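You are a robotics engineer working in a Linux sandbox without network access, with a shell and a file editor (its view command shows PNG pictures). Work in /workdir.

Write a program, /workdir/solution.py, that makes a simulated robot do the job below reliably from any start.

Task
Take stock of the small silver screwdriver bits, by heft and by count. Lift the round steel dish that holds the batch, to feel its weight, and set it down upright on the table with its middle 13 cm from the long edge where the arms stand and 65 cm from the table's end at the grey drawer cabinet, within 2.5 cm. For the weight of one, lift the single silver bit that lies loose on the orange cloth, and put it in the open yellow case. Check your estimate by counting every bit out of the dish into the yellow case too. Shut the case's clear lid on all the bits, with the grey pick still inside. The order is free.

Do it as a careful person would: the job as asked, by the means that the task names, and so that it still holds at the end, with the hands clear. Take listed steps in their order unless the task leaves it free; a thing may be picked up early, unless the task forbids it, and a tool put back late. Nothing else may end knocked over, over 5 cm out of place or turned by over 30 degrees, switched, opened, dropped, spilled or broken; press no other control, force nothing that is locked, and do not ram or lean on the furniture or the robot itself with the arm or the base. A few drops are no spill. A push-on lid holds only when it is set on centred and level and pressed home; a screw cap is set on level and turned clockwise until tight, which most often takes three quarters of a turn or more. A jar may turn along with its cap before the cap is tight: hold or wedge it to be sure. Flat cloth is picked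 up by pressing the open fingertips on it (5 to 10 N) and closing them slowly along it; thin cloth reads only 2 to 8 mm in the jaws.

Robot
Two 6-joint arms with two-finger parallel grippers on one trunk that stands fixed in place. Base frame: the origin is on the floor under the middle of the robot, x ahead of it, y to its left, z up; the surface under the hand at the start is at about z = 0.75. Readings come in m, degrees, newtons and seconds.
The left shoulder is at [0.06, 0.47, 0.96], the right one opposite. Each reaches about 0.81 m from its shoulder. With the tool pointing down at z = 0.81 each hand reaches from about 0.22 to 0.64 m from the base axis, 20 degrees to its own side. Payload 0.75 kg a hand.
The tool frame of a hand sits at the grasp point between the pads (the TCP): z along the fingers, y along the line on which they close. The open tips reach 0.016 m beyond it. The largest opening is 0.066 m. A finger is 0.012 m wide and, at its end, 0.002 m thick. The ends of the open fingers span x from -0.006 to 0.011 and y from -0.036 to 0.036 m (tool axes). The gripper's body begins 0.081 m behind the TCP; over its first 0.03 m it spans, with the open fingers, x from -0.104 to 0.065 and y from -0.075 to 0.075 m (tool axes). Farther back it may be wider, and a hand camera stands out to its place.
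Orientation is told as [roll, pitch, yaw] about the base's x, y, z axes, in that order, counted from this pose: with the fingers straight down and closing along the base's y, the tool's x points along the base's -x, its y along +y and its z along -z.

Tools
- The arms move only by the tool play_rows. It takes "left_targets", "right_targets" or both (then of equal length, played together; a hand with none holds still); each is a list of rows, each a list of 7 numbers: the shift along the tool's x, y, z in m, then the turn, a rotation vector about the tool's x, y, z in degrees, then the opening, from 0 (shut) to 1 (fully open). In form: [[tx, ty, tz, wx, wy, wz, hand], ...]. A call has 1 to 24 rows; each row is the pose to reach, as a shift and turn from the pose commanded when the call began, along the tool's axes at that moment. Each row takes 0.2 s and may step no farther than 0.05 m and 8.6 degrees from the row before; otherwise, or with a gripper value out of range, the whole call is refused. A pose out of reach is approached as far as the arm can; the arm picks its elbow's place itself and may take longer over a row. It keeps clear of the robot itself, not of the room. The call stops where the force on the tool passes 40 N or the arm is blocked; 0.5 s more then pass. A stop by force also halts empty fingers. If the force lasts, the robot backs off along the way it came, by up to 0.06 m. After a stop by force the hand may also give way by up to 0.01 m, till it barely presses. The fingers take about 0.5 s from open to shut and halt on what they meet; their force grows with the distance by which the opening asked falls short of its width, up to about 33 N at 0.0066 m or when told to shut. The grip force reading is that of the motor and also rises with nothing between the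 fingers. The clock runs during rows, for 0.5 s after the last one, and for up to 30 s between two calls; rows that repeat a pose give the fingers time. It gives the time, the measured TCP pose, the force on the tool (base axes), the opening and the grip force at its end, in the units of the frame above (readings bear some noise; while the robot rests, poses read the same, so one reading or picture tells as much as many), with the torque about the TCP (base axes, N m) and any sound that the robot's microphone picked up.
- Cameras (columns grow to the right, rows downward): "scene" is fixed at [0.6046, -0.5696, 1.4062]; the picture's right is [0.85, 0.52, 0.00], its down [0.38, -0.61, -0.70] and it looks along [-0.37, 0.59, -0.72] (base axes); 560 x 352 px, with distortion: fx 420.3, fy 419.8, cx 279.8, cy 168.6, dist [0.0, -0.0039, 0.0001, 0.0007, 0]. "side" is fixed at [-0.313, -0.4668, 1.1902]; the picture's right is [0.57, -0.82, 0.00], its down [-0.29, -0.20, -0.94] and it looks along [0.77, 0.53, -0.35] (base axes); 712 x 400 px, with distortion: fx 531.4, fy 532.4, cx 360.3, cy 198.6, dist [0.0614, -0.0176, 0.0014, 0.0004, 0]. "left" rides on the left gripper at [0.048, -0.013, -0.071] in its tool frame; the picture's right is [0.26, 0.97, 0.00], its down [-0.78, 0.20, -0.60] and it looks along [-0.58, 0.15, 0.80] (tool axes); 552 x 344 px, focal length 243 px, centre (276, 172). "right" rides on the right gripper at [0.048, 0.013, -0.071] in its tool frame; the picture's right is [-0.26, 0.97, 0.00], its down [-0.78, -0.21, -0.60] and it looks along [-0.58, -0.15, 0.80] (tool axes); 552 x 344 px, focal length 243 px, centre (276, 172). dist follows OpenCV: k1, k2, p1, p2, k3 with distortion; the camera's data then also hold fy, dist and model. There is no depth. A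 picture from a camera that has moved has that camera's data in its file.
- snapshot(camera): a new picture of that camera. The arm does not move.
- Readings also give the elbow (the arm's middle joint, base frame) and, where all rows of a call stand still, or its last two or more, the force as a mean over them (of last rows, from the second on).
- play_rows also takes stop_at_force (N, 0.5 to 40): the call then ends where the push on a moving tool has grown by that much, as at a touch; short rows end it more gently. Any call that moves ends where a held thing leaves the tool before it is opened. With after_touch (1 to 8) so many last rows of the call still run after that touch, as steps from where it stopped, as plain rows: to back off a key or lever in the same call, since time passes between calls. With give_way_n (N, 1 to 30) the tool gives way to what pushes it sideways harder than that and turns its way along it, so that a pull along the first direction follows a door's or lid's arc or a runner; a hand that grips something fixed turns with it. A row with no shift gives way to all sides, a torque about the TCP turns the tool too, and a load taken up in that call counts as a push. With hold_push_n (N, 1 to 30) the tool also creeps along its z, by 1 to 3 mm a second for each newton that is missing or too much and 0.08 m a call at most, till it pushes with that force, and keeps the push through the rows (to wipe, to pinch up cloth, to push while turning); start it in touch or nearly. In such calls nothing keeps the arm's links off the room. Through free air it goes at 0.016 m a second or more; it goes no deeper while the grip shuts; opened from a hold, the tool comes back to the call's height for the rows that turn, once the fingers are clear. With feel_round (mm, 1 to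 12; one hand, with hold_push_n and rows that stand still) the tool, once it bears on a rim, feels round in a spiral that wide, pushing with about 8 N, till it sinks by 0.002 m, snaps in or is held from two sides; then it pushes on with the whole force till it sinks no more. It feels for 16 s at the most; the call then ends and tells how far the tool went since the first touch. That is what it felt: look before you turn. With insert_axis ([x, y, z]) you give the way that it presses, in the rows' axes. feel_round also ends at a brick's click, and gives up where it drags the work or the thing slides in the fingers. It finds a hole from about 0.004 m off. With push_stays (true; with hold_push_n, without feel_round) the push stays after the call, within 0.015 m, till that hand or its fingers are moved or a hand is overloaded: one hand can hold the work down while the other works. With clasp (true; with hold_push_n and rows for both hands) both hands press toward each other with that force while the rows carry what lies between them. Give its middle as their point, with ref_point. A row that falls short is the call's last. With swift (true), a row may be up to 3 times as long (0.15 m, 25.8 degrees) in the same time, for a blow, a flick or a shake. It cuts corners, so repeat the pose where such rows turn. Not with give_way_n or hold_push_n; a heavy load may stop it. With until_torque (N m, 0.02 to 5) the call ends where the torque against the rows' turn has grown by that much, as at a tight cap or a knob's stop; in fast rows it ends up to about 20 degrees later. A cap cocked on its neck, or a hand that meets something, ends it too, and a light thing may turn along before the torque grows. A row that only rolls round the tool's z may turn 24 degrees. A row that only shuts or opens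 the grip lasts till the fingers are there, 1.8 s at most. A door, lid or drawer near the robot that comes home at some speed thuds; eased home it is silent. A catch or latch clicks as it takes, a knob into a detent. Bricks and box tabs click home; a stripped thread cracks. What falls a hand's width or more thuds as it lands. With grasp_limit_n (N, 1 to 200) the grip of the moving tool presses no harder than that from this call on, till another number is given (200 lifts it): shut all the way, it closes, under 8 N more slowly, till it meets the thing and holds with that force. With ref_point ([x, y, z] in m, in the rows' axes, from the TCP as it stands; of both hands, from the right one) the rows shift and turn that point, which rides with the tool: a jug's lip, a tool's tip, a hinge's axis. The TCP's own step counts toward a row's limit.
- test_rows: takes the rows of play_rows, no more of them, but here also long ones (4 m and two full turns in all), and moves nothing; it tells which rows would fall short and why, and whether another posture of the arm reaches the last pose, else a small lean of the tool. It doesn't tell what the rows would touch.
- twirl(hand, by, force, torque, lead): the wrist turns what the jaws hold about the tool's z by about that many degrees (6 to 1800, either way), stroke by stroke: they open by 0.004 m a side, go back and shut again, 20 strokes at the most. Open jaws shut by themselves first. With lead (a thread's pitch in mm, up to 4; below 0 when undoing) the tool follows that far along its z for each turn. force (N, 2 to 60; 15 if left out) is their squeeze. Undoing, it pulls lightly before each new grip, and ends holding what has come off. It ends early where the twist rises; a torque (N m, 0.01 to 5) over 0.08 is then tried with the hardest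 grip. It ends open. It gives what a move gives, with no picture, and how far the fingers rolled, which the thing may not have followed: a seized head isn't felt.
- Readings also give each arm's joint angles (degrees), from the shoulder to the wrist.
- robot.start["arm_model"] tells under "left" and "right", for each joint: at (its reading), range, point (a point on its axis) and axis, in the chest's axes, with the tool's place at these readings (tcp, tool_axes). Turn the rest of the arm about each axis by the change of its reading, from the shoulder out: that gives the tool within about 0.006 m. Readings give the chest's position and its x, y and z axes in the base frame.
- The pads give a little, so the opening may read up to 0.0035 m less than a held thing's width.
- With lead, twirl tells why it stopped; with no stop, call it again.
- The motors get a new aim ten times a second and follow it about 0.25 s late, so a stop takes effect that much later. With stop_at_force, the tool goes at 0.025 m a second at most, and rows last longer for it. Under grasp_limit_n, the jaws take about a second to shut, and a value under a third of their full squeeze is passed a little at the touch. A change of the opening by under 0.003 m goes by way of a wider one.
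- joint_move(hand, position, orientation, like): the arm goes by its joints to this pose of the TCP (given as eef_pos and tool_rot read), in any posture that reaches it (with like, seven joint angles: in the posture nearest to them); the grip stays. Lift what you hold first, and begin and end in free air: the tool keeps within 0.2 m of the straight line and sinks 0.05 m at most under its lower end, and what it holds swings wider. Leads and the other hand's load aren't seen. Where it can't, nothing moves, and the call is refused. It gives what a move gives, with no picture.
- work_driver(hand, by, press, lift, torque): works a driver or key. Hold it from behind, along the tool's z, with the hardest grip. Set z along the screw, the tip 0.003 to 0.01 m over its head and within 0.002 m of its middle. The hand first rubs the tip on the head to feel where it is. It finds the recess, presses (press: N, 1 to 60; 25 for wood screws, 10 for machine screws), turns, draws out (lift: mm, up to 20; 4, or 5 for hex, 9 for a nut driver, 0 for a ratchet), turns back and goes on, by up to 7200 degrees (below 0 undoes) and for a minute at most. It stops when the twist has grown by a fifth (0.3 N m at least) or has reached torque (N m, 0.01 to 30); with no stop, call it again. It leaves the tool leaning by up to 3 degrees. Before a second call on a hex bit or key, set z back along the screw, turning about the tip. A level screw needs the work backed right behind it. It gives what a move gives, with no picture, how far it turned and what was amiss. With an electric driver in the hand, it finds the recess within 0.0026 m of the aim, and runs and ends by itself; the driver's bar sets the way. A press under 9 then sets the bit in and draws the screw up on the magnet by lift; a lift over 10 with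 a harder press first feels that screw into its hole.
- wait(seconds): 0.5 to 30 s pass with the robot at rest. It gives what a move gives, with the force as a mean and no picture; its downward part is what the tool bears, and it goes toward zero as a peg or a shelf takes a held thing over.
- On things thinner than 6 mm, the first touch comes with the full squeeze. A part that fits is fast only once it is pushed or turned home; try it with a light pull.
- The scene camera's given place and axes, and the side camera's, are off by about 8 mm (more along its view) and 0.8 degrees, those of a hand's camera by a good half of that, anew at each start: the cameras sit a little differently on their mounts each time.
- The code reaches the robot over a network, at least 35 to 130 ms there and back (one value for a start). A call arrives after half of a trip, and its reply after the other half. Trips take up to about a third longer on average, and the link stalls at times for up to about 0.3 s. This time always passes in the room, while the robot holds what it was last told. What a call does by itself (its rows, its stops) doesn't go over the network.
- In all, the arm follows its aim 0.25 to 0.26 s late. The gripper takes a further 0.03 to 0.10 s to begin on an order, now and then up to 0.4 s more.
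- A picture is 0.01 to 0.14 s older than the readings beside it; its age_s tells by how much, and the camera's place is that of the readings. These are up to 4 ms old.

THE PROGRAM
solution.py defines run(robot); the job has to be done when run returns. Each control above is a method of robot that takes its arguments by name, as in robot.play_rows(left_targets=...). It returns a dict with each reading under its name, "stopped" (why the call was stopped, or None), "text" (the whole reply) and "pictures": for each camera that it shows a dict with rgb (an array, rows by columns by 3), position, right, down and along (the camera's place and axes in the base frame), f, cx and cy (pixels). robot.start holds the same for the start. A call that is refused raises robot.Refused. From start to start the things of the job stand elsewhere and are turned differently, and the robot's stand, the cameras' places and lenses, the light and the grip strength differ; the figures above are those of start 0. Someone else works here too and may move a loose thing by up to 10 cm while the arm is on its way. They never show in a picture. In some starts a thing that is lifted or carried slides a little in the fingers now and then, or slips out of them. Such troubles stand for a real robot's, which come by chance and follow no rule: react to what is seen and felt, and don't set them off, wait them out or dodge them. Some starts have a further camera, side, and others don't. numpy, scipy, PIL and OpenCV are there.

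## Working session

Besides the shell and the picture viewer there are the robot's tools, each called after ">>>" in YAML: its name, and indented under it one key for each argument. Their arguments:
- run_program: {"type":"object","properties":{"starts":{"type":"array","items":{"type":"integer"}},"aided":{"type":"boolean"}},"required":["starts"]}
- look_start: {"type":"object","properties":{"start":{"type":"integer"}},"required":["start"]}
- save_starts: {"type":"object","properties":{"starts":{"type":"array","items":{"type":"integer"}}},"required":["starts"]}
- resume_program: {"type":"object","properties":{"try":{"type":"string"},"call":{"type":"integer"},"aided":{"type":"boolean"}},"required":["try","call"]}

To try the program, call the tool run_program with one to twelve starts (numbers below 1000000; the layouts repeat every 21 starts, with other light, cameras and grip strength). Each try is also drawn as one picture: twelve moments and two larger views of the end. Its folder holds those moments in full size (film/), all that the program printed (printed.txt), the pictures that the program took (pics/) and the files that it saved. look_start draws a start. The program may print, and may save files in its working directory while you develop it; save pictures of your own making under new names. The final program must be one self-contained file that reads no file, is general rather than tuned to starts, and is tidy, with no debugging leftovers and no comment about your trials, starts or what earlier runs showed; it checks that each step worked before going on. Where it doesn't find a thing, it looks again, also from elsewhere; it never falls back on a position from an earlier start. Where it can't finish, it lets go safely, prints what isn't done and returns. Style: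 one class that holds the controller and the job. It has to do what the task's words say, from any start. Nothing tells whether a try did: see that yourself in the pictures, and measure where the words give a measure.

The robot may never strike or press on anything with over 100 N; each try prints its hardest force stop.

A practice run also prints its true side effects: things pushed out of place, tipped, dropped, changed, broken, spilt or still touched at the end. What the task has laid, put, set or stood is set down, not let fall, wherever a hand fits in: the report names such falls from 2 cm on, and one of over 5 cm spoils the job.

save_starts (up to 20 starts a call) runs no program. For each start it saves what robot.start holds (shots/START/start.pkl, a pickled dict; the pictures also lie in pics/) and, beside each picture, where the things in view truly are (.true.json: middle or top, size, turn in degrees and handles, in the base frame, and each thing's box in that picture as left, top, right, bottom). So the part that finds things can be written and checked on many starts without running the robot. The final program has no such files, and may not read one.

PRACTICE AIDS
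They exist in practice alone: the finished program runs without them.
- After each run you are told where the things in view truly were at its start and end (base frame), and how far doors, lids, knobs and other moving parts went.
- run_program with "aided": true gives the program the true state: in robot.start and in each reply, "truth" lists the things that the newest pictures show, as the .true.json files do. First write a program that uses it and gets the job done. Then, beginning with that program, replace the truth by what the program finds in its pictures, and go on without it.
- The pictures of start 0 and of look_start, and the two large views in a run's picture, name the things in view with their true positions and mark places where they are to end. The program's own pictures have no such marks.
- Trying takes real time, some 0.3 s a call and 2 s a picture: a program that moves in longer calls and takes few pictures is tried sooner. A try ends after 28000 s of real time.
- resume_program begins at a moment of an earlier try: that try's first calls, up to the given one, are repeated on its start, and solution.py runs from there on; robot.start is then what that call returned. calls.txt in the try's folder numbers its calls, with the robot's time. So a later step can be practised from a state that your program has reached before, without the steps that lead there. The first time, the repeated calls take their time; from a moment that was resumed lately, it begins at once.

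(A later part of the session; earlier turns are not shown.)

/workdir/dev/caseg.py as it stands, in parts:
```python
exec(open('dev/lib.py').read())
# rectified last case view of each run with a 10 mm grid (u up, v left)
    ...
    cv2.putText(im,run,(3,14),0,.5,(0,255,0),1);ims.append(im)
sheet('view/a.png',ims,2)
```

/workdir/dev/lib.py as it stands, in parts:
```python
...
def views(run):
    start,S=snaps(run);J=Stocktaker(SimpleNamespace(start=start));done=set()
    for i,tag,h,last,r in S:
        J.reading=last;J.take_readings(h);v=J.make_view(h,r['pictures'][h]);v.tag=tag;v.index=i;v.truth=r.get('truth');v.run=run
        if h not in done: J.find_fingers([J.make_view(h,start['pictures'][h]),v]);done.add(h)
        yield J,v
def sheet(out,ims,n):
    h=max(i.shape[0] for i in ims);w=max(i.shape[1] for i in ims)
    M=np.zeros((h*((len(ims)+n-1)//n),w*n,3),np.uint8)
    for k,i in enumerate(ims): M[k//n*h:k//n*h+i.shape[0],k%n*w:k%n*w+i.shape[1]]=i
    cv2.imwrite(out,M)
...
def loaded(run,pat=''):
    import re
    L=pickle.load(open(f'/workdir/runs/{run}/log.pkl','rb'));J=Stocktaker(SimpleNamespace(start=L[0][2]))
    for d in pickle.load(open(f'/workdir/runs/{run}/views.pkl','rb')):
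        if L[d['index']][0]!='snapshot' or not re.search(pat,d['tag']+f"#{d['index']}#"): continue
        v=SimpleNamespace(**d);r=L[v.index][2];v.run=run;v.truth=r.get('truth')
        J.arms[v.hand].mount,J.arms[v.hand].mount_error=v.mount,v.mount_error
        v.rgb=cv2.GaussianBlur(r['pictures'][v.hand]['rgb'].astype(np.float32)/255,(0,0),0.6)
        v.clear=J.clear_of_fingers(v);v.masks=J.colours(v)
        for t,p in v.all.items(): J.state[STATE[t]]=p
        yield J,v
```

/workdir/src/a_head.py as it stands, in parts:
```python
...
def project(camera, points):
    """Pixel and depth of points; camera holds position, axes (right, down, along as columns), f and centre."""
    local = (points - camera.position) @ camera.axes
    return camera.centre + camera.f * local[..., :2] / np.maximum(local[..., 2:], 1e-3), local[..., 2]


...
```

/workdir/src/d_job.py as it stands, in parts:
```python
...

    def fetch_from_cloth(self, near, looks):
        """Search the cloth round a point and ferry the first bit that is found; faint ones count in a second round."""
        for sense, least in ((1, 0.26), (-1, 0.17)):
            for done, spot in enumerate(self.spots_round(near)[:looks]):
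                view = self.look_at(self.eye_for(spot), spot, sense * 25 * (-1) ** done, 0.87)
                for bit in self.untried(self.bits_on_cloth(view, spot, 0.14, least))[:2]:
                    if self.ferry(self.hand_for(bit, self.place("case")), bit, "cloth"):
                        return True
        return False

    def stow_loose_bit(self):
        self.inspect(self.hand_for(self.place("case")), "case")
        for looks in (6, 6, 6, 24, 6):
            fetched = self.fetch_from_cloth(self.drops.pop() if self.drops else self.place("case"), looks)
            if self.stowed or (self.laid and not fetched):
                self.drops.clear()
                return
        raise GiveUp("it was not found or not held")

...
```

>>> run_program:
  starts: [52,53,54,55,56,57,58,59,60,61,62,63]

```text
start 52: the program ran to its end; ended at 260 s after 156 calls; force stops 0; side effects: none; picture: runs/017_start52/film.png
truly, at the start (base frame, m): steel parts dish middle [0.33, -0.1, 0.771], turned -90.0 degrees; driver bit middle [0.266, 0.12, 0.752], turned -90.0 degrees; yellow bit case middle [0.349, 0.09, 0.756], turned -90.0 degrees; driver bit middle [0.346, -0.085, 0.766], turned -90.0 degrees; driver bit middle [0.316, -0.115, 0.766], turned -90.0 degrees; bit case lid middle [0.415, 0.09, 0.786], turned to 125.3 degrees (shut 0.0, open 180.0); plastic opening pick middle [0.343, 0.131, 0.755], turned -90.0 degrees; hair dryer cord middle [0.576, 0.258, 0.756]; blue parts tray middle [0.57, -0.12, 0.759], turned -87.0 degrees; dusting brush middle [0.594, -0.319, 0.754], turned -6.0 degrees
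truly, at the end (base frame, m): steel parts dish middle [0.323, 0.256, 0.771], turned -85.0 degrees; driver bit middle [0.342, 0.065, 0.756], turned 20.0 degrees; yellow bit case middle [0.348, 0.088, 0.756], turned -90.0 degrees; driver bit middle [0.365, 0.036, 0.756], turned 2.0 degrees; driver bit middle [0.341, 0.04, 0.756], turned -2.0 degrees; bit case lid middle [0.349, 0.088, 0.766], turned to 0.0 degrees (shut 0.0, open 180.0); plastic opening pick middle [0.342, 0.131, 0.755], turned -90.0 degrees; hair dryer cord middle [0.576, 0.258, 0.756]; dusting brush middle [0.594, -0.319, 0.754], turned -6.0 degrees
truly, parts that move: bit case lid turns from 0 (shut) to 180 (open) degrees: 125.3 at the start, 0 to 125.6 on the way, 0 at the end; dryer heat switch slides from 0 (shut) to 9 (open) mm: -0 at the start, -0 to -0 on the way, -0 at the end; dryer power switch slides from 0 (shut) to 9 (open) mm: -0 at the start, -0 to -0 on the way, -0 at the end; socket box switch turns from -12 (shut) to 12 (open) degrees: 12 at the start, 12 to 12 on the way, 12 at the end
One bit weighs 0.0 N; the joints tell no finer than about 1 N.
The dish with its batch weighs about 2.8 N.
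By count the batch is 2 bits; with the loose one, 3 lie in the case.

start 53: the program ran to its end; ended at 252 s after 155 calls; force stops 0; side effects: none; picture: runs/017_start53/film.png
truly, at the start (base frame, m): steel parts dish middle [0.33, -0.1, 0.771], turned -90.0 degrees; driver bit middle [0.266, 0.12, 0.752], turned -90.0 degrees; yellow bit case middle [0.349, 0.09, 0.756], turned -90.0 degrees; driver bit middle [0.346, -0.085, 0.766], turned -90.0 degrees; driver bit middle [0.316, -0.115, 0.766], turned -90.0 degrees; bit case lid middle [0.415, 0.09, 0.786], turned to 125.3 degrees (shut 0.0, open 180.0); plastic opening pick middle [0.343, 0.131, 0.755], turned -90.0 degrees; hair dryer cord middle [0.576, 0.258, 0.756]; blue parts tray middle [0.57, -0.12, 0.759], turned -87.0 degrees
truly, at the end (base frame, m): steel parts dish middle [0.32, 0.254, 0.771], turned -87.0 degrees; driver bit middle [0.339, 0.069, 0.756], turned 5.0 degrees; yellow bit case middle [0.348, 0.094, 0.756], turned -90.0 degrees; driver bit middle [0.367, 0.04, 0.756], turned 0.0 degrees; driver bit middle [0.338, 0.044, 0.756], turned 0.0 degrees; bit case lid middle [0.349, 0.094, 0.766], turned to 0.0 degrees (shut 0.0, open 180.0); plastic opening pick middle [0.342, 0.135, 0.755], turned -90.0 degrees; dusting brush middle [0.594, -0.319, 0.754], turned -6.0 degrees; hair dryer cord middle [0.576, 0.258, 0.756]
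truly, parts that move: bit case lid turns from 0 (shut) to 180 (open) degrees: 125.3 at the start, 0 to 126.2 on the way, 0 at the end; dryer heat switch slides from 0 (shut) to 9 (open) mm: -0 at the start, -0 to -0 on the way, -0 at the end; dryer power switch slides from 0 (shut) to 9 (open) mm: -0 at the start, -0 to -0 on the way, -0 at the end; socket box switch turns from -12 (shut) to 12 (open) degrees: 12 at the start, 12 to 12 on the way, 12 at the end
One bit weighs 0.2 N; the joints tell no finer than about 1 N.
The dish with its batch weighs about 3.4 N.
By count the batch is 2 bits; with the loose one, 3 lie in the case.

start 54: the program ran to its end; ended at 292 s after 177 calls; force stops 0; side effects: none; picture: runs/017_start54/film.png
truly, at the start (base frame, m): steel parts dish middle [0.33, -0.15, 0.771], turned -90.0 degrees; orange work table top [0.64, 0.472, 0.75], turned -90.0 degrees; driver bit middle [0.266, 0.07, 0.752], turned -90.0 degrees; yellow bit case middle [0.349, 0.04, 0.756], turned -90.0 degrees; driver bit middle [0.346, -0.135, 0.766], turned -90.0 degrees; driver bit middle [0.316, -0.165, 0.766], turned -90.0 degrees; bit case lid middle [0.415, 0.04, 0.786], turned to 125.3 degrees (shut 0.0, open 180.0); plastic opening pick middle [0.343, 0.081, 0.755], turned -90.0 degrees; hair dryer cord middle [0.576, 0.208, 0.756]; blue parts tray middle [0.57, -0.17, 0.759], turned -87.0 degrees
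truly, at the end (base frame, m): steel parts dish middle [0.315, 0.201, 0.771], turned -81.0 degrees; driver bit middle [0.338, 0.019, 0.756], turned 2.0 degrees; yellow bit case middle [0.347, 0.044, 0.756], turned -89.0 degrees; driver bit middle [0.338, -0.002, 0.756], turned 1.0 degrees; driver bit middle [0.368, -0.009, 0.756], turned 0.0 degrees; bit case lid middle [0.348, 0.044, 0.766], turned to 0.1 degrees (shut 0.0, open 180.0); dusting brush middle [0.594, -0.369, 0.754], turned -6.0 degrees; plastic opening pick middle [0.341, 0.084, 0.755], turned -89.0 degrees; hair dryer cord middle [0.576, 0.208, 0.756]; hair dryer middle [0.595, 0.631, 0.792], turned -99.0 degrees
truly, parts that move: bit case lid turns from 0 (shut) to 180 (open) degrees: 125.3 at the start, 0.1 to 125.8 on the way, 0.1 at the end; dryer heat switch slides from 0 (shut) to 9 (open) mm: -0 at the start, -0 to -0 on the way, -0 at the end; dryer power switch slides from 0 (shut) to 9 (open) mm: -0 at the start, -0 to -0 on the way, -0 at the end; socket box switch turns from -12 (shut) to 12 (open) degrees: 12 at the start, 12 to 12 on the way, 12 at the end
One bit weighs 0.2 N; the joints tell no finer than about 1 N.
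The dish with its batch weighs about 2.4 N.
By count the batch is 2 bits; with the loose one, 3 lie in the case.

start 55: the program ran to its end; ended at 274 s after 166 calls; force stops 0; side effects: none; picture: runs/017_start55/film.png
truly, at the start (base frame, m): steel parts dish middle [0.38, -0.15, 0.771], turned -90.0 degrees; driver bit middle [0.316, 0.07, 0.752], turned -90.0 degrees; yellow bit case middle [0.399, 0.04, 0.756], turned -90.0 degrees; driver bit middle [0.396, -0.135, 0.766], turned -90.0 degrees; driver bit middle [0.366, -0.165, 0.766], turned -90.0 degrees; bit case lid middle [0.465, 0.04, 0.786], turned to 125.3 degrees (shut 0.0, open 180.0); plastic opening pick middle [0.393, 0.081, 0.755], turned -90.0 degrees; blue parts tray middle [0.62, -0.17, 0.759], turned -87.0 degrees; hair dryer cord middle [0.626, 0.208, 0.756]; dusting brush middle [0.644, -0.37, 0.754], turned -6.0 degrees
truly, at the end (base frame, m): steel parts dish middle [0.372, 0.203, 0.771], turned -84.0 degrees; driver bit middle [0.387, 0.017, 0.756], turned -3.0 degrees; yellow bit case middle [0.395, 0.042, 0.756], turned -89.0 degrees; driver bit middle [0.384, -0.006, 0.756], turned 3.0 degrees; driver bit middle [0.413, -0.014, 0.756], turned -3.0 degrees; bit case lid middle [0.396, 0.042, 0.766], turned to 0.1 degrees (shut 0.0, open 180.0); plastic opening pick middle [0.388, 0.083, 0.755], turned -88.0 degrees; dusting brush middle [0.644, -0.37, 0.754], turned -6.0 degrees
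truly, parts that move: bit case lid turns from 0 (shut) to 180 (open) degrees: 125.3 at the start, 0.1 to 126 on the way, 0.1 at the end; dryer power switch slides from 0 (shut) to 9 (open) mm: -0 at the start, -0 to -0 on the way, -0 at the end; socket box switch turns from -12 (shut) to 12 (open) degrees: 12 at the start, 12 to 12 on the way, 12 at the end
One bit weighs 0.0 N; the joints tell no finer than about 1 N.
The dish with its batch weighs about 3.7 N.
By count the batch is 2 bits; with the loose one, 3 lie in the case.

start 56: the program ran to its end; ended at 296 s after 182 calls; force stops 0; side effects: none; picture: runs/017_start56/film.png
truly, at the start (base frame, m): steel parts dish middle [0.33, -0.25, 0.771], turned -90.0 degrees; driver bit middle [0.266, -0.03, 0.752], turned -90.0 degrees; yellow bit case middle [0.349, -0.06, 0.756], turned -90.0 degrees; driver bit middle [0.346, -0.235, 0.766], turned -90.0 degrees; driver bit middle [0.316, -0.265, 0.766], turned -90.0 degrees; bit case lid middle [0.415, -0.06, 0.786], turned to 125.3 degrees (shut 0.0, open 180.0); plastic opening pick middle [0.343, -0.019, 0.755], turned -90.0 degrees; blue parts tray middle [0.57, -0.27, 0.759], turned -87.0 degrees; dusting brush middle [0.594, -0.469, 0.754], turned -6.0 degrees; hair dryer cord middle [0.576, 0.108, 0.756]
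truly, at the end (base frame, m): steel parts dish middle [0.321, 0.106, 0.771], turned -108.0 degrees; orange work table top [0.64, 0.373, 0.75], turned -90.0 degrees; driver bit middle [0.336, -0.089, 0.756], turned -179.0 degrees; yellow bit case middle [0.348, -0.063, 0.756], turned -90.0 degrees; driver bit middle [0.331, -0.114, 0.756], turned -180.0 degrees; driver bit middle [0.362, -0.116, 0.756], turned -180.0 degrees; bit case lid middle [0.349, -0.063, 0.766], turned to 0.1 degrees (shut 0.0, open 180.0); dryer heat switch middle [0.549, 0.487, 0.798], slid to -0.0 (shut 0.0, open 0.009); dryer power switch middle [0.576, 0.483, 0.808], slid to -0.0 (shut 0.0, open 0.009); dusting brush middle [0.594, -0.469, 0.754], turned -6.0 degrees; blue parts tray middle [0.57, -0.27, 0.759], turned -87.0 degrees; hair dryer middle [0.595, 0.531, 0.792], turned -99.0 degrees
truly, parts that move: bit case lid turns from 0 (shut) to 180 (open) degrees: 125.3 at the start, 0.1 to 125.3 on the way, 0.1 at the end; dryer heat switch slides from 0 (shut) to 9 (open) mm: -0 at the start, -0 to -0 on the way, -0 at the end; dryer power switch slides from 0 (shut) to 9 (open) mm: -0 at the start, -0 to -0 on the way, -0 at the end
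One bit weighs 0.0 N; the joints tell no finer than about 1 N.
The dish with its batch weighs about 2.6 N.
By count the batch is 2 bits; with the loose one, 3 lie in the case.

start 57: the program ran to its end; ended at 1158 s after 577 calls; force stops 0; side effects: driver bit was dragged, not carried; picture: runs/017_start57/film.png
truly, at the start (base frame, m): steel parts dish middle [0.33, -0.1, 0.771], turned -90.0 degrees; driver bit middle [0.266, 0.12, 0.752], turned -90.0 degrees; yellow bit case middle [0.349, 0.09, 0.756], turned -90.0 degrees; driver bit middle [0.346, -0.085, 0.766], turned -90.0 degrees; driver bit middle [0.316, -0.115, 0.766], turned -90.0 degrees; bit case lid middle [0.415, 0.09, 0.786], turned to 125.3 degrees (shut 0.0, open 180.0); plastic opening pick middle [0.343, 0.131, 0.755], turned -90.0 degrees; hair dryer cord middle [0.576, 0.258, 0.756]; blue parts tray middle [0.57, -0.12, 0.759], turned -87.0 degrees
truly, at the end (base frame, m): steel parts dish middle [0.316, 0.252, 0.771], turned -88.0 degrees; driver bit middle [0.219, 0.066, 0.752], turned -119.0 degrees; yellow bit case middle [0.349, 0.09, 0.756], turned -90.0 degrees; driver bit middle [0.339, 0.042, 0.756], turned 0.0 degrees; driver bit middle [0.339, 0.066, 0.756], turned 0.0 degrees; bit case lid middle [0.415, 0.09, 0.786], turned to 125.4 degrees (shut 0.0, open 180.0); plastic opening pick middle [0.343, 0.132, 0.755], turned -90.0 degrees; dusting brush middle [0.594, -0.319, 0.754], turned -6.0 degrees; hair dryer cord middle [0.576, 0.258, 0.756]
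truly, parts that move: bit case lid turns from 0 (shut) to 180 (open) degrees: 125.3 at the start, 125.3 to 125.4 on the way, 125.4 at the end; dryer heat switch slides from 0 (shut) to 9 (open) mm: -0 at the start, -0 to -0 on the way, -0 at the end; socket box switch turns from -12 (shut) to 12 (open) degrees: 12 at the start, 12 to 12 on the way, 12 at the end; silver laptop lid turns from 0 (shut) to 130 (open) degrees: -0 at the start, -0 to -0 on the way, -0 at the end; dryer power switch slides from 0 (shut) to 9 (open) mm: -0 at the start, -0 to -0 on the way, -0 at the end; tweezers leg turns from 0 (shut) to 5 (open) degrees: -0 at the start, -0 to -0 on the way, -0 at the end
giveup: it was not found or not held
Not done: putting the loose bit in the case (it was not found or not held).
giveup: it was not found or not held
The dish with its batch weighs about 2.0 N.
By count the batch is 1 bits; with the loose one, 2 lie in the case.
Not done: shutting the lid (bits are still out).

start 58: the program ran to its end; ended at 266 s after 156 calls; force stops 0; side effects: none; picture: runs/017_start58/film.png
truly, at the start (base frame, m): steel parts dish middle [0.33, -0.1, 0.771], turned -90.0 degrees; orange work table top [0.64, 0.522, 0.75], turned -90.0 degrees; driver bit middle [0.266, 0.12, 0.752], turned -90.0 degrees; yellow bit case middle [0.349, 0.09, 0.756], turned -90.0 degrees; driver bit middle [0.346, -0.085, 0.766], turned -90.0 degrees; driver bit middle [0.316, -0.115, 0.766], turned -90.0 degrees; bit case lid middle [0.415, 0.09, 0.786], turned to 125.3 degrees (shut 0.0, open 180.0); plastic opening pick middle [0.343, 0.131, 0.755], turned -90.0 degrees; blue parts tray middle [0.57, -0.12, 0.759], turned -87.0 degrees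; hair dryer cord middle [0.576, 0.258, 0.756]; dusting brush middle [0.594, -0.319, 0.754], turned -6.0 degrees
truly, at the end (base frame, m): steel parts dish middle [0.32, 0.249, 0.771], turned -85.0 degrees; driver bit middle [0.337, 0.064, 0.756], turned 7.0 degrees; yellow bit case middle [0.347, 0.091, 0.756], turned -90.0 degrees; driver bit middle [0.364, 0.041, 0.756], turned 6.0 degrees; driver bit middle [0.337, 0.044, 0.756], turned 0.0 degrees; bit case lid middle [0.348, 0.091, 0.766], turned to 0.0 degrees (shut 0.0, open 180.0); plastic opening pick middle [0.341, 0.134, 0.755], turned -90.0 degrees; dusting brush middle [0.594, -0.319, 0.754], turned -6.0 degrees; hair dryer cord middle [0.576, 0.258, 0.756]
truly, parts that move: bit case lid turns from 0 (shut) to 180 (open) degrees: 125.3 at the start, 0 to 125.7 on the way, 0 at the end; dryer heat switch slides from 0 (shut) to 9 (open) mm: -0 at the start, -0 to -0 on the way, -0 at the end; dryer power switch slides from 0 (shut) to 9 (open) mm: -0 at the start, -0 to -0 on the way, -0 at the end; socket box switch turns from -12 (shut) to 12 (open) degrees: 12 at the start, 12 to 12 on the way, 12 at the end
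One bit weighs 0.1 N; the joints tell no finer than about 1 N.
The dish with its batch weighs about 3.5 N.
By count the batch is 2 bits; with the loose one, 3 lie in the case.

start 59: the program ran to its end; ended at 270 s after 155 calls; force stops 0; side effects: none; picture: runs/017_start59/film.png
truly, at the start (base frame, m): steel parts dish middle [0.33, -0.15, 0.771], turned -90.0 degrees; orange work table top [0.64, 0.472, 0.75], turned -90.0 degrees; driver bit middle [0.266, 0.07, 0.752], turned -90.0 degrees; yellow bit case middle [0.349, 0.04, 0.756], turned -90.0 degrees; driver bit middle [0.346, -0.135, 0.766], turned -90.0 degrees; driver bit middle [0.316, -0.165, 0.766], turned -90.0 degrees; bit case lid middle [0.415, 0.04, 0.786], turned to 125.3 degrees (shut 0.0, open 180.0); plastic opening pick middle [0.343, 0.081, 0.755], turned -90.0 degrees; hair dryer cord middle [0.576, 0.208, 0.756]; blue parts tray middle [0.57, -0.17, 0.759], turned -87.0 degrees; dusting brush middle [0.594, -0.369, 0.754], turned -6.0 degrees
truly, at the end (base frame, m): steel parts dish middle [0.321, 0.203, 0.771], turned -83.0 degrees; orange work table top [0.64, 0.472, 0.75], turned -90.0 degrees; driver bit middle [0.335, 0.014, 0.756], turned 0.0 degrees; yellow bit case middle [0.347, 0.041, 0.756], turned -90.0 degrees; driver bit middle [0.363, -0.011, 0.756], turned 0.0 degrees; driver bit middle [0.338, -0.007, 0.756], turned 0.0 degrees; bit case lid middle [0.348, 0.041, 0.766], turned to 0.0 degrees (shut 0.0, open 180.0); dryer power switch middle [0.576, 0.583, 0.808], slid to -0.0 (shut 0.0, open 0.009); dusting brush middle [0.594, -0.369, 0.754], turned -6.0 degrees; plastic opening pick middle [0.341, 0.081, 0.755], turned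 -89.0 degrees; hair dryer cord middle [0.576, 0.208, 0.756]; hair dryer middle [0.595, 0.631, 0.792], turned -99.0 degrees
truly, parts that move: bit case lid turns from 0 (shut) to 180 (open) degrees: 125.3 at the start, 0 to 126 on the way, 0 at the end; dryer power switch slides from 0 (shut) to 9 (open) mm: -0 at the start, -0 to -0 on the way, -0 at the end; dryer heat switch slides from 0 (shut) to 9 (open) mm: -0 at the start, -0 to -0 on the way, -0 at the end; socket box switch turns from -12 (shut) to 12 (open) degrees: 12 at the start, 12 to 12 on the way, 12 at the end
One bit weighs 0.1 N; the joints tell no finer than about 1 N.
The dish with its batch weighs about 3.0 N.
By count the batch is 2 bits; with the loose one, 3 lie in the case.

start 60: the program ran to its end; ended at 310 s after 188 calls; force stops 0; side effects: none; picture: runs/017_start60/film.png
truly, at the start (base frame, m): steel parts dish middle [0.38, -0.25, 0.771], turned -90.0 degrees; orange work table top [0.69, 0.373, 0.75], turned -90.0 degrees; driver bit middle [0.316, -0.03, 0.752], turned -90.0 degrees; yellow bit case middle [0.399, -0.06, 0.756], turned -90.0 degrees; driver bit middle [0.396, -0.235, 0.766], turned -90.0 degrees; driver bit middle [0.366, -0.265, 0.766], turned -90.0 degrees; bit case lid middle [0.465, -0.06, 0.786], turned to 125.3 degrees (shut 0.0, open 180.0); plastic opening pick middle [0.393, -0.019, 0.755], turned -90.0 degrees; blue parts tray middle [0.62, -0.27, 0.759], turned -87.0 degrees; dusting brush middle [0.644, -0.469, 0.754], turned -6.0 degrees
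truly, at the end (base frame, m): steel parts dish middle [0.37, 0.103, 0.771], turned -99.0 degrees; orange work table top [0.69, 0.373, 0.75], turned -90.0 degrees; driver bit middle [0.38, -0.089, 0.756], turned 179.0 degrees; yellow bit case middle [0.395, -0.061, 0.756], turned -91.0 degrees; driver bit middle [0.377, -0.111, 0.756], turned -178.0 degrees; driver bit middle [0.407, -0.115, 0.756], turned 179.0 degrees; bit case lid middle [0.396, -0.061, 0.766], turned to 0.1 degrees (shut 0.0, open 180.0); blue parts tray middle [0.62, -0.27, 0.759], turned -87.0 degrees; dusting brush middle [0.644, -0.469, 0.754], turned -6.0 degrees; hair dryer middle [0.645, 0.531, 0.792], turned -99.0 degrees
truly, parts that move: bit case lid turns from 0 (shut) to 180 (open) degrees: 125.3 at the start, 0.1 to 125.4 on the way, 0.1 at the end; socket box switch turns from -12 (shut) to 12 (open) degrees: 12 at the start, 12 to 12 on the way, 12 at the end; dryer heat switch slides from 0 (shut) to 9 (open) mm: -0 at the start, -0 to -0 on the way, -0 at the end
One bit weighs 0.0 N; the joints tell no finer than about 1 N.
The dish with its batch weighs about 2.6 N.
By count the batch is 2 bits; with the loose one, 3 lie in the case.

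start 61: the program ran to its end; ended at 258 s after 154 calls; force stops 0; side effects: none; picture: runs/017_start61/film.png
truly, at the start (base frame, m): steel parts dish middle [0.38, -0.15, 0.771], turned -90.0 degrees; orange work table top [0.69, 0.473, 0.75], turned -90.0 degrees; driver bit middle [0.316, 0.07, 0.752], turned -90.0 degrees; yellow bit case middle [0.399, 0.04, 0.756], turned -90.0 degrees; driver bit middle [0.396, -0.135, 0.766], turned -90.0 degrees; driver bit middle [0.366, -0.165, 0.766], turned -90.0 degrees; bit case lid middle [0.465, 0.04, 0.786], turned to 125.3 degrees (shut 0.0, open 180.0); plastic opening pick middle [0.393, 0.081, 0.755], turned -90.0 degrees; hair dryer cord middle [0.626, 0.208, 0.756]; blue parts tray middle [0.62, -0.17, 0.759], turned -87.0 degrees
truly, at the end (base frame, m): steel parts dish middle [0.371, 0.198, 0.771], turned -83.0 degrees; driver bit middle [0.384, 0.012, 0.756], turned 13.0 degrees; yellow bit case middle [0.388, 0.04, 0.756], turned -86.0 degrees; driver bit middle [0.378, -0.013, 0.756], turned 1.0 degrees; driver bit middle [0.409, -0.012, 0.756], turned 4.0 degrees; bit case lid middle [0.389, 0.04, 0.766], turned to 0.1 degrees (shut 0.0, open 180.0); plastic opening pick middle [0.381, 0.08, 0.755], turned -86.0 degrees
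truly, parts that move: bit case lid turns from 0 (shut) to 180 (open) degrees: 125.3 at the start, 0.1 to 125.6 on the way, 0.1 at the end; dryer heat switch slides from 0 (shut) to 9 (open) mm: -0 at the start, -0 to -0 on the way, -0 at the end; socket box switch turns from -12 (shut) to 12 (open) degrees: 12 at the start, 12 to 12 on the way, 12 at the end
One bit weighs 0.0 N; the joints tell no finer than about 1 N.
The dish with its batch weighs about 2.3 N.
By count the batch is 2 bits; with the loose one, 3 lie in the case.

start 62: the program ran to its end; ended at 259 s after 156 calls; force stops 0; side effects: none; picture: runs/017_start62/film.png
truly, at the start (base frame, m): steel parts dish middle [0.33, -0.1, 0.771], turned -90.0 degrees; driver bit middle [0.266, 0.12, 0.752], turned -90.0 degrees; yellow bit case middle [0.349, 0.09, 0.756], turned -90.0 degrees; driver bit middle [0.346, -0.085, 0.766], turned -90.0 degrees; driver bit middle [0.316, -0.115, 0.766], turned -90.0 degrees; bit case lid middle [0.415, 0.09, 0.786], turned to 125.3 degrees (shut 0.0, open 180.0); plastic opening pick middle [0.343, 0.131, 0.755], turned -90.0 degrees; blue parts tray middle [0.57, -0.12, 0.759], turned -87.0 degrees; dusting brush middle [0.594, -0.319, 0.754], turned -6.0 degrees; hair dryer cord middle [0.576, 0.258, 0.756]
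truly, at the end (base frame, m): steel parts dish middle [0.315, 0.25, 0.771], turned -88.0 degrees; driver bit middle [0.336, 0.065, 0.756], turned -2.0 degrees; yellow bit case middle [0.346, 0.091, 0.756], turned -90.0 degrees; driver bit middle [0.338, 0.044, 0.756], turned 0.0 degrees; driver bit middle [0.362, 0.039, 0.756], turned 1.0 degrees; bit case lid middle [0.347, 0.091, 0.766], turned to 0.0 degrees (shut 0.0, open 180.0); plastic opening pick middle [0.34, 0.133, 0.755], turned -89.0 degrees; dusting brush middle [0.594, -0.319, 0.754], turned -6.0 degrees; hair dryer cord middle [0.576, 0.258, 0.756]
truly, parts that move: bit case lid turns from 0 (shut) to 180 (open) degrees: 125.3 at the start, 0 to 125.9 on the way, 0 at the end; socket box switch turns from -12 (shut) to 12 (open) degrees: 12 at the start, 12 to 12 on the way, 12 at the end
One bit weighs 0.0 N; the joints tell no finer than about 1 N.
The dish with its batch weighs about 2.3 N.
By count the batch is 2 bits; with the loose one, 3 lie in the case.

start 63: the program ran to its end; ended at 308 s after 181 calls; force stops 0; side effects: none; picture: runs/017_start63/film.png
truly, at the start (base frame, m): steel parts dish middle [0.38, -0.25, 0.771], turned -90.0 degrees; orange work table top [0.69, 0.373, 0.75], turned -90.0 degrees; driver bit middle [0.316, -0.03, 0.752], turned -90.0 degrees; yellow bit case middle [0.399, -0.06, 0.756], turned -90.0 degrees; driver bit middle [0.396, -0.235, 0.766], turned -90.0 degrees; driver bit middle [0.366, -0.265, 0.766], turned -90.0 degrees; bit case lid middle [0.465, -0.06, 0.786], turned to 125.3 degrees (shut 0.0, open 180.0); plastic opening pick middle [0.393, -0.019, 0.755], turned -90.0 degrees; blue parts tray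 middle [0.62, -0.27, 0.759], turned -87.0 degrees; dusting brush middle [0.644, -0.469, 0.754], turned -6.0 degrees
truly, at the end (base frame, m): steel parts dish middle [0.366, 0.103, 0.771], turned -99.0 degrees; orange work table top [0.69, 0.373, 0.75], turned -90.0 degrees; driver bit middle [0.383, -0.087, 0.756], turned 179.0 degrees; yellow bit case middle [0.395, -0.061, 0.756], turned -91.0 degrees; driver bit middle [0.409, -0.116, 0.756], turned -179.0 degrees; driver bit middle [0.382, -0.113, 0.756], turned -176.0 degrees; bit case lid middle [0.396, -0.061, 0.766], turned to 0.1 degrees (shut 0.0, open 180.0); dryer heat switch middle [0.599, 0.487, 0.798], slid to -0.0 (shut 0.0, open 0.009); dryer power switch middle [0.626, 0.483, 0.808], slid to -0.0 (shut 0.0, open 0.009); blue parts tray middle [0.62, -0.27, 0.759], turned -87.0 degrees; dusting brush middle [0.644, -0.469, 0.754], turned -6.0 degrees; hair dryer middle [0.645, 0.531, 0.792], turned -99.0 degrees
truly, parts that move: bit case lid turns from 0 (shut) to 180 (open) degrees: 125.3 at the start, 0.1 to 125.6 on the way, 0.1 at the end; dryer heat switch slides from 0 (shut) to 9 (open) mm: -0 at the start, -0 to -0 on the way, -0 at the end; dryer power switch slides from 0 (shut) to 9 (open) mm: -0 at the start, -0 to -0 on the way, -0 at the end
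One bit weighs 0.0 N; the joints tell no finer than about 1 N.
The dish with its batch weighs about 4.5 N.
By count the batch is 2 bits; with the loose one, 3 lie in the case.
```

```bash
cd /workdir; sed -n 1,75p runs/017_start57/out.txt | grep -v "travel . t" | sed -E 's/\.0,/,/g; s/stow_loose_bit/loose/; s/fetch_from_cloth/ffc/' | cut -c1-190
```

```text
1 survey/park l t 0.8 to [311.7, 164, 1032.7] [-0, 1, 0.0] err [0.1, 0.1, -0.0] gap 0.066 Fz 1.7  
2 survey/park l t 3.4 to [290, 420, 1000.0] [0, 0, 25.0] err [-0.9, -0.9, 0.2] gap 0.066 Fz 4.0  
3 survey/park r t 4.2 to [282.3, -53.5, 1039.1] [0, 2, -1.0] err [-0.5, -0.3, 1.3] gap 0.066 Fz 9.2  
4 survey/park r t 8.6 to [290, -420, 1000.0] [0, 0, 25.0] err [-1.3, -0, -1.6] gap 0.066 Fz 4.4  
5 survey r LOOK  ('table', [191.2, -410.8], 0.1, ['edge', 'end'])
5 survey r LOOK  case [331.1, 94.8] -0.1 dish [311, -99.7] 
6 survey l LOOK  ('table', [171.6, -398.6], -0.3, ['case', 'dish', 'edge', 'end'])
6 survey l LOOK  case [334.9, 87.3] -0.4 dish [317.9, -105.0] 
8 survey r LOOK  dish [323.4, -102.2] ('table', [176, -400.2], -0.4, ['case', 'dish', 'edge', 'end'])
10 survey r LOOK  case [346.2, 85.4] -0.5 dish [324.2, -102.9] ('table', [175.6, -400.8], -0.5, ['case', 'dish', 'edge', 'end'])
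11 loose/inspect/look_at/travel/park r t 17.2 to [339.4, -139.5, 990.8] [-0, -1, 2.0] err [0.1, 0.4, 0.2] gap 0.066 Fz -3.2  
12 loose/inspect/look_at/travel/park r t 20.0 to [290, -420, 1000.0] [0, 0, 25.0] err [-0.2, -0.5, 0.4] gap 0.066 Fz 0.1  
14 loose/inspect/look_at l LOOK  case [347.9, 85.2] -0.6 
16 loose/inspect/look_at l LOOK  case [348.6, 84.9] -0.7 dish [325.2, -103.2] 
18 loose/inspect/look_at l LOOK  case [349.7, 83.9] -0.7 dish [326.2, -103.6] 
20 loose/ffc/look_at l LOOK  case [349.6, 83.8] -0.8 
   BITS loose/ffc [] T []
22 loose/ffc/look_at l LOOK  case [349.2, 83.9] -0.7 dish [325.9, -103.9] 
   BITS loose/ffc [(265, 118, 90, 0.36)] T []
24 loose/ffc/ferry/pick/line_up/hover l LOOK  case [349.2, 83.7] -0.6 
   BITS loose/ffc/ferry/pick/line_up [] T []
26 loose/ffc/look_at l LOOK  case [348.3, 83.9] -0.5 
   BITS loose/ffc [] T []
28 loose/ffc/look_at l LOOK  case [347.9, 84.4] -0.4 dish [325.5, -103.4] 
   BITS loose/ffc [] T []
30 loose/ffc/look_at l LOOK  case [348, 84.0] -0.5 dish [325.6, -104.8] 
   BITS loose/ffc [] T []
32 loose/ffc/look_at l LOOK  case [349, 84.2] -0.5 
   BITS loose/ffc [] T []
34 loose/ffc/look_at l LOOK  case [348.8, 84.2] -0.5 dish [325.9, -104.7] 
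   BITS loose/ffc [(519, 134, 90, 0.17)] T []
36 loose/ffc/ferry/pick/line_up/hover l LOOK  
   BITS loose/ffc/ferry/pick/line_up [] T []
38 loose/ffc/look_at l LOOK  case [348.4, 83.9] -0.5 dish [325.5, -104.7] 
   BITS loose/ffc [(219, 66, 60, 0.28)] T []
40 loose/ffc/look_at l LOOK  case [348.5, 84.1] -0.4 
   BITS loose/ffc [] T []
42 loose/ffc/look_at l LOOK  case [348.2, 84.4] -0.4 
   BITS loose/ffc [] T []
44 loose/ffc/look_at l LOOK  dish [325.8, -104.9] 
   BITS loose/ffc [] T []
46 loose/ffc/look_at l LOOK  
   BITS loose/ffc [] T []
48 loose/ffc/look_at l LOOK  case [348.1, 84.3] -0.5 
   BITS loose/ffc [] T []
50 loose/ffc/look_at l LOOK  case [348.1, 84.2] -0.5 dish [325.8, -104.8] 
   BITS loose/ffc [] T []
52 loose/ffc/look_at l LOOK  case [348, 83.8] -0.4 
   BITS loose/ffc [] T []
54 loose/ffc/look_at l LOOK  case [347.9, 84.2] -0.4 dish [325.7, -104.4] 
   BITS loose/ffc [] T []
```

View /workdir/runs/017_start57/film.png

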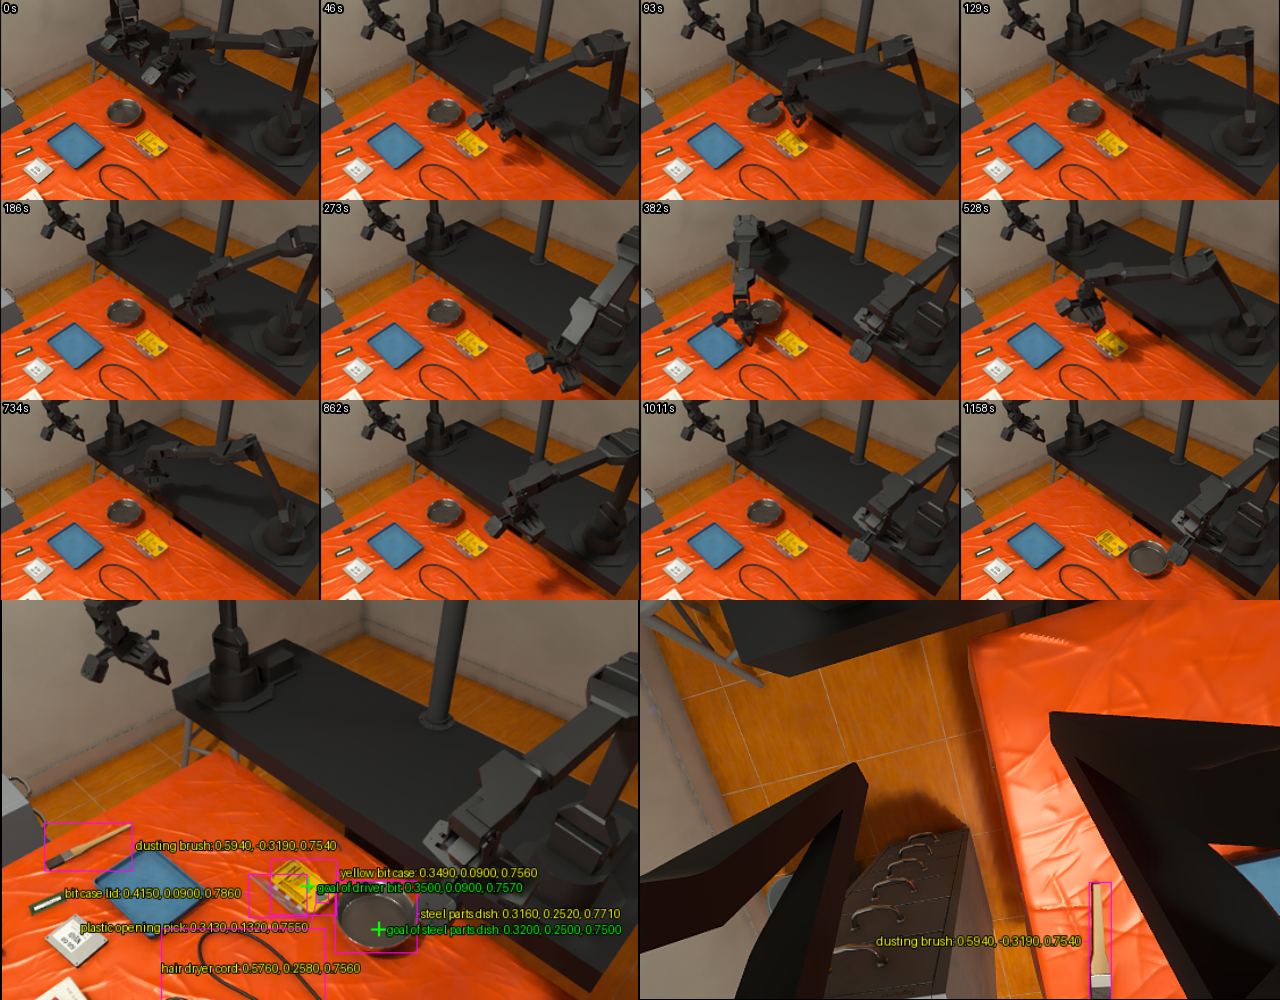

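```bash
cd /workdir; cat > dev/plate.py <<'E'
exec(open('dev/lib.py').read())
ims=[]
for run,pat in [a.split(':') for a in sys.argv[1:]]:
    for J,v in loaded(run,pat):
        im=np.uint8(np.clip(v.rgb[:,:,::-1],0,1)**0.6*255).copy()
        for (x,z),c in (((0.185,0.835),(0,255,0)),((0.185,0.76),(255,128,0))):
            u,d=project(v,np.array([[x,y,z] for y in np.arange(-0.7,0.7,0.01)]))
            for a in u[(d>0.02)&(np.abs(u).max(1)<2000)]:cv2.circle(im,tuple(np.round(a).astype(int).tolist()),1,c,-1)
        cv2.putText(im,f'{v.index} cam {np.round(v.position,3).tolist()}',(3,14),0,0.5,(0,255,255),1);ims.append(im)
sheet('view/a.png',ims,2)
E
python3 dev/plate.py '017_start57:#(6|20|22|24|38|40)#'; grep "BITS" runs/017_start57/out.txt | grep -E "\(2[12][0-9]," | sed -E 's/\.0,/,/g' | cut -c1-110 | head -12
```

```text
Traceback (most recent call last):
  File "/workdir/dev/plate.py", line 4, in <module>
    for J,v in loaded(run,pat):
               ~~~~~~^^^^^^^^^
  File "<string>", line 40, in loaded
  File "core", line 251, in __init__
AttributeError: 'types.SimpleNamespace' object has no attribute 'Refused'
```

View /workdir/view/a.png

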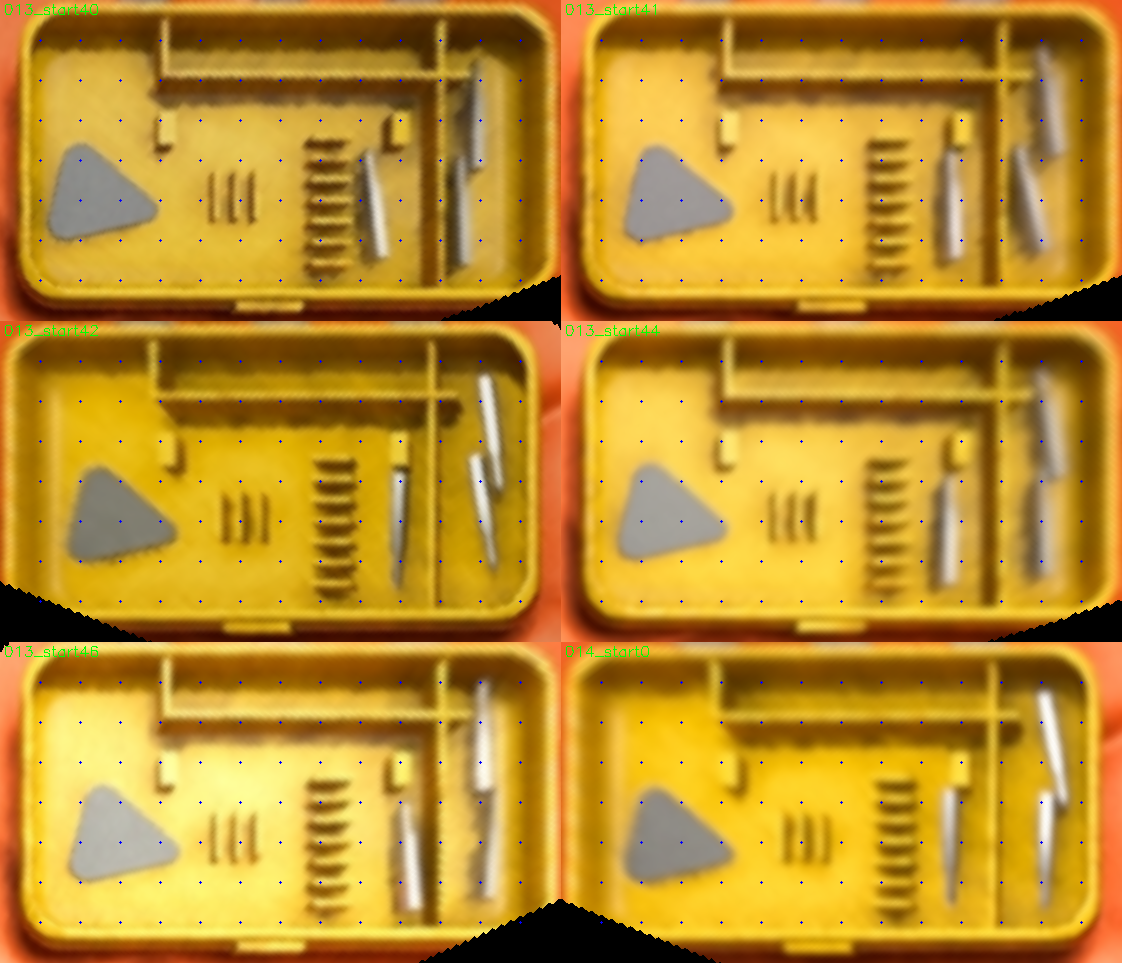

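```bash
cd /workdir; sed -i 's/SimpleNamespace(start=start)/SimpleNamespace(start=start,Refused=KeyError)/; s/SimpleNamespace(start=L\[0\]\[2\])/SimpleNamespace(start=L[0][2],Refused=KeyError)/' dev/lib.py; python3 dev/plate.py '017_start57:#(6|20|22|24|38|40)#'; grep "BITS" runs/017_start57/out.txt | grep -E "\(2[12][0-9]\.0," | sed -E 's/\.0,/,/g' | cut -c1-110 | head -12
```

```text
   BITS stow_loose_bit/fetch_from_cloth [(219, 66, 60, 0.28)] T []
   BITS stow_loose_bit/fetch_from_cloth [(219, 66, 60, 0.29)] T []
   BITS stow_loose_bit/fetch_from_cloth [(219, 65, 60, 0.3)] T []
   BITS stow_loose_bit/fetch_from_cloth [(219, 64, 60, 0.45)] T []
   BITS stow_loose_bit/fetch_from_cloth [(222, 67, 60, 0.28)] T []
   BITS stow_loose_bit/fetch_from_cloth [(222, 67, 60, 0.29)] T []
   BITS stow_loose_bit/fetch_from_cloth [(222, 67, 60, 0.28)] T []
   BITS stow_loose_bit/fetch_from_cloth [(222, 67, 60, 0.27)] T []
   BITS stow_loose_bit/fetch_from_cloth [(222, 67, 60, 0.28)] T []
```

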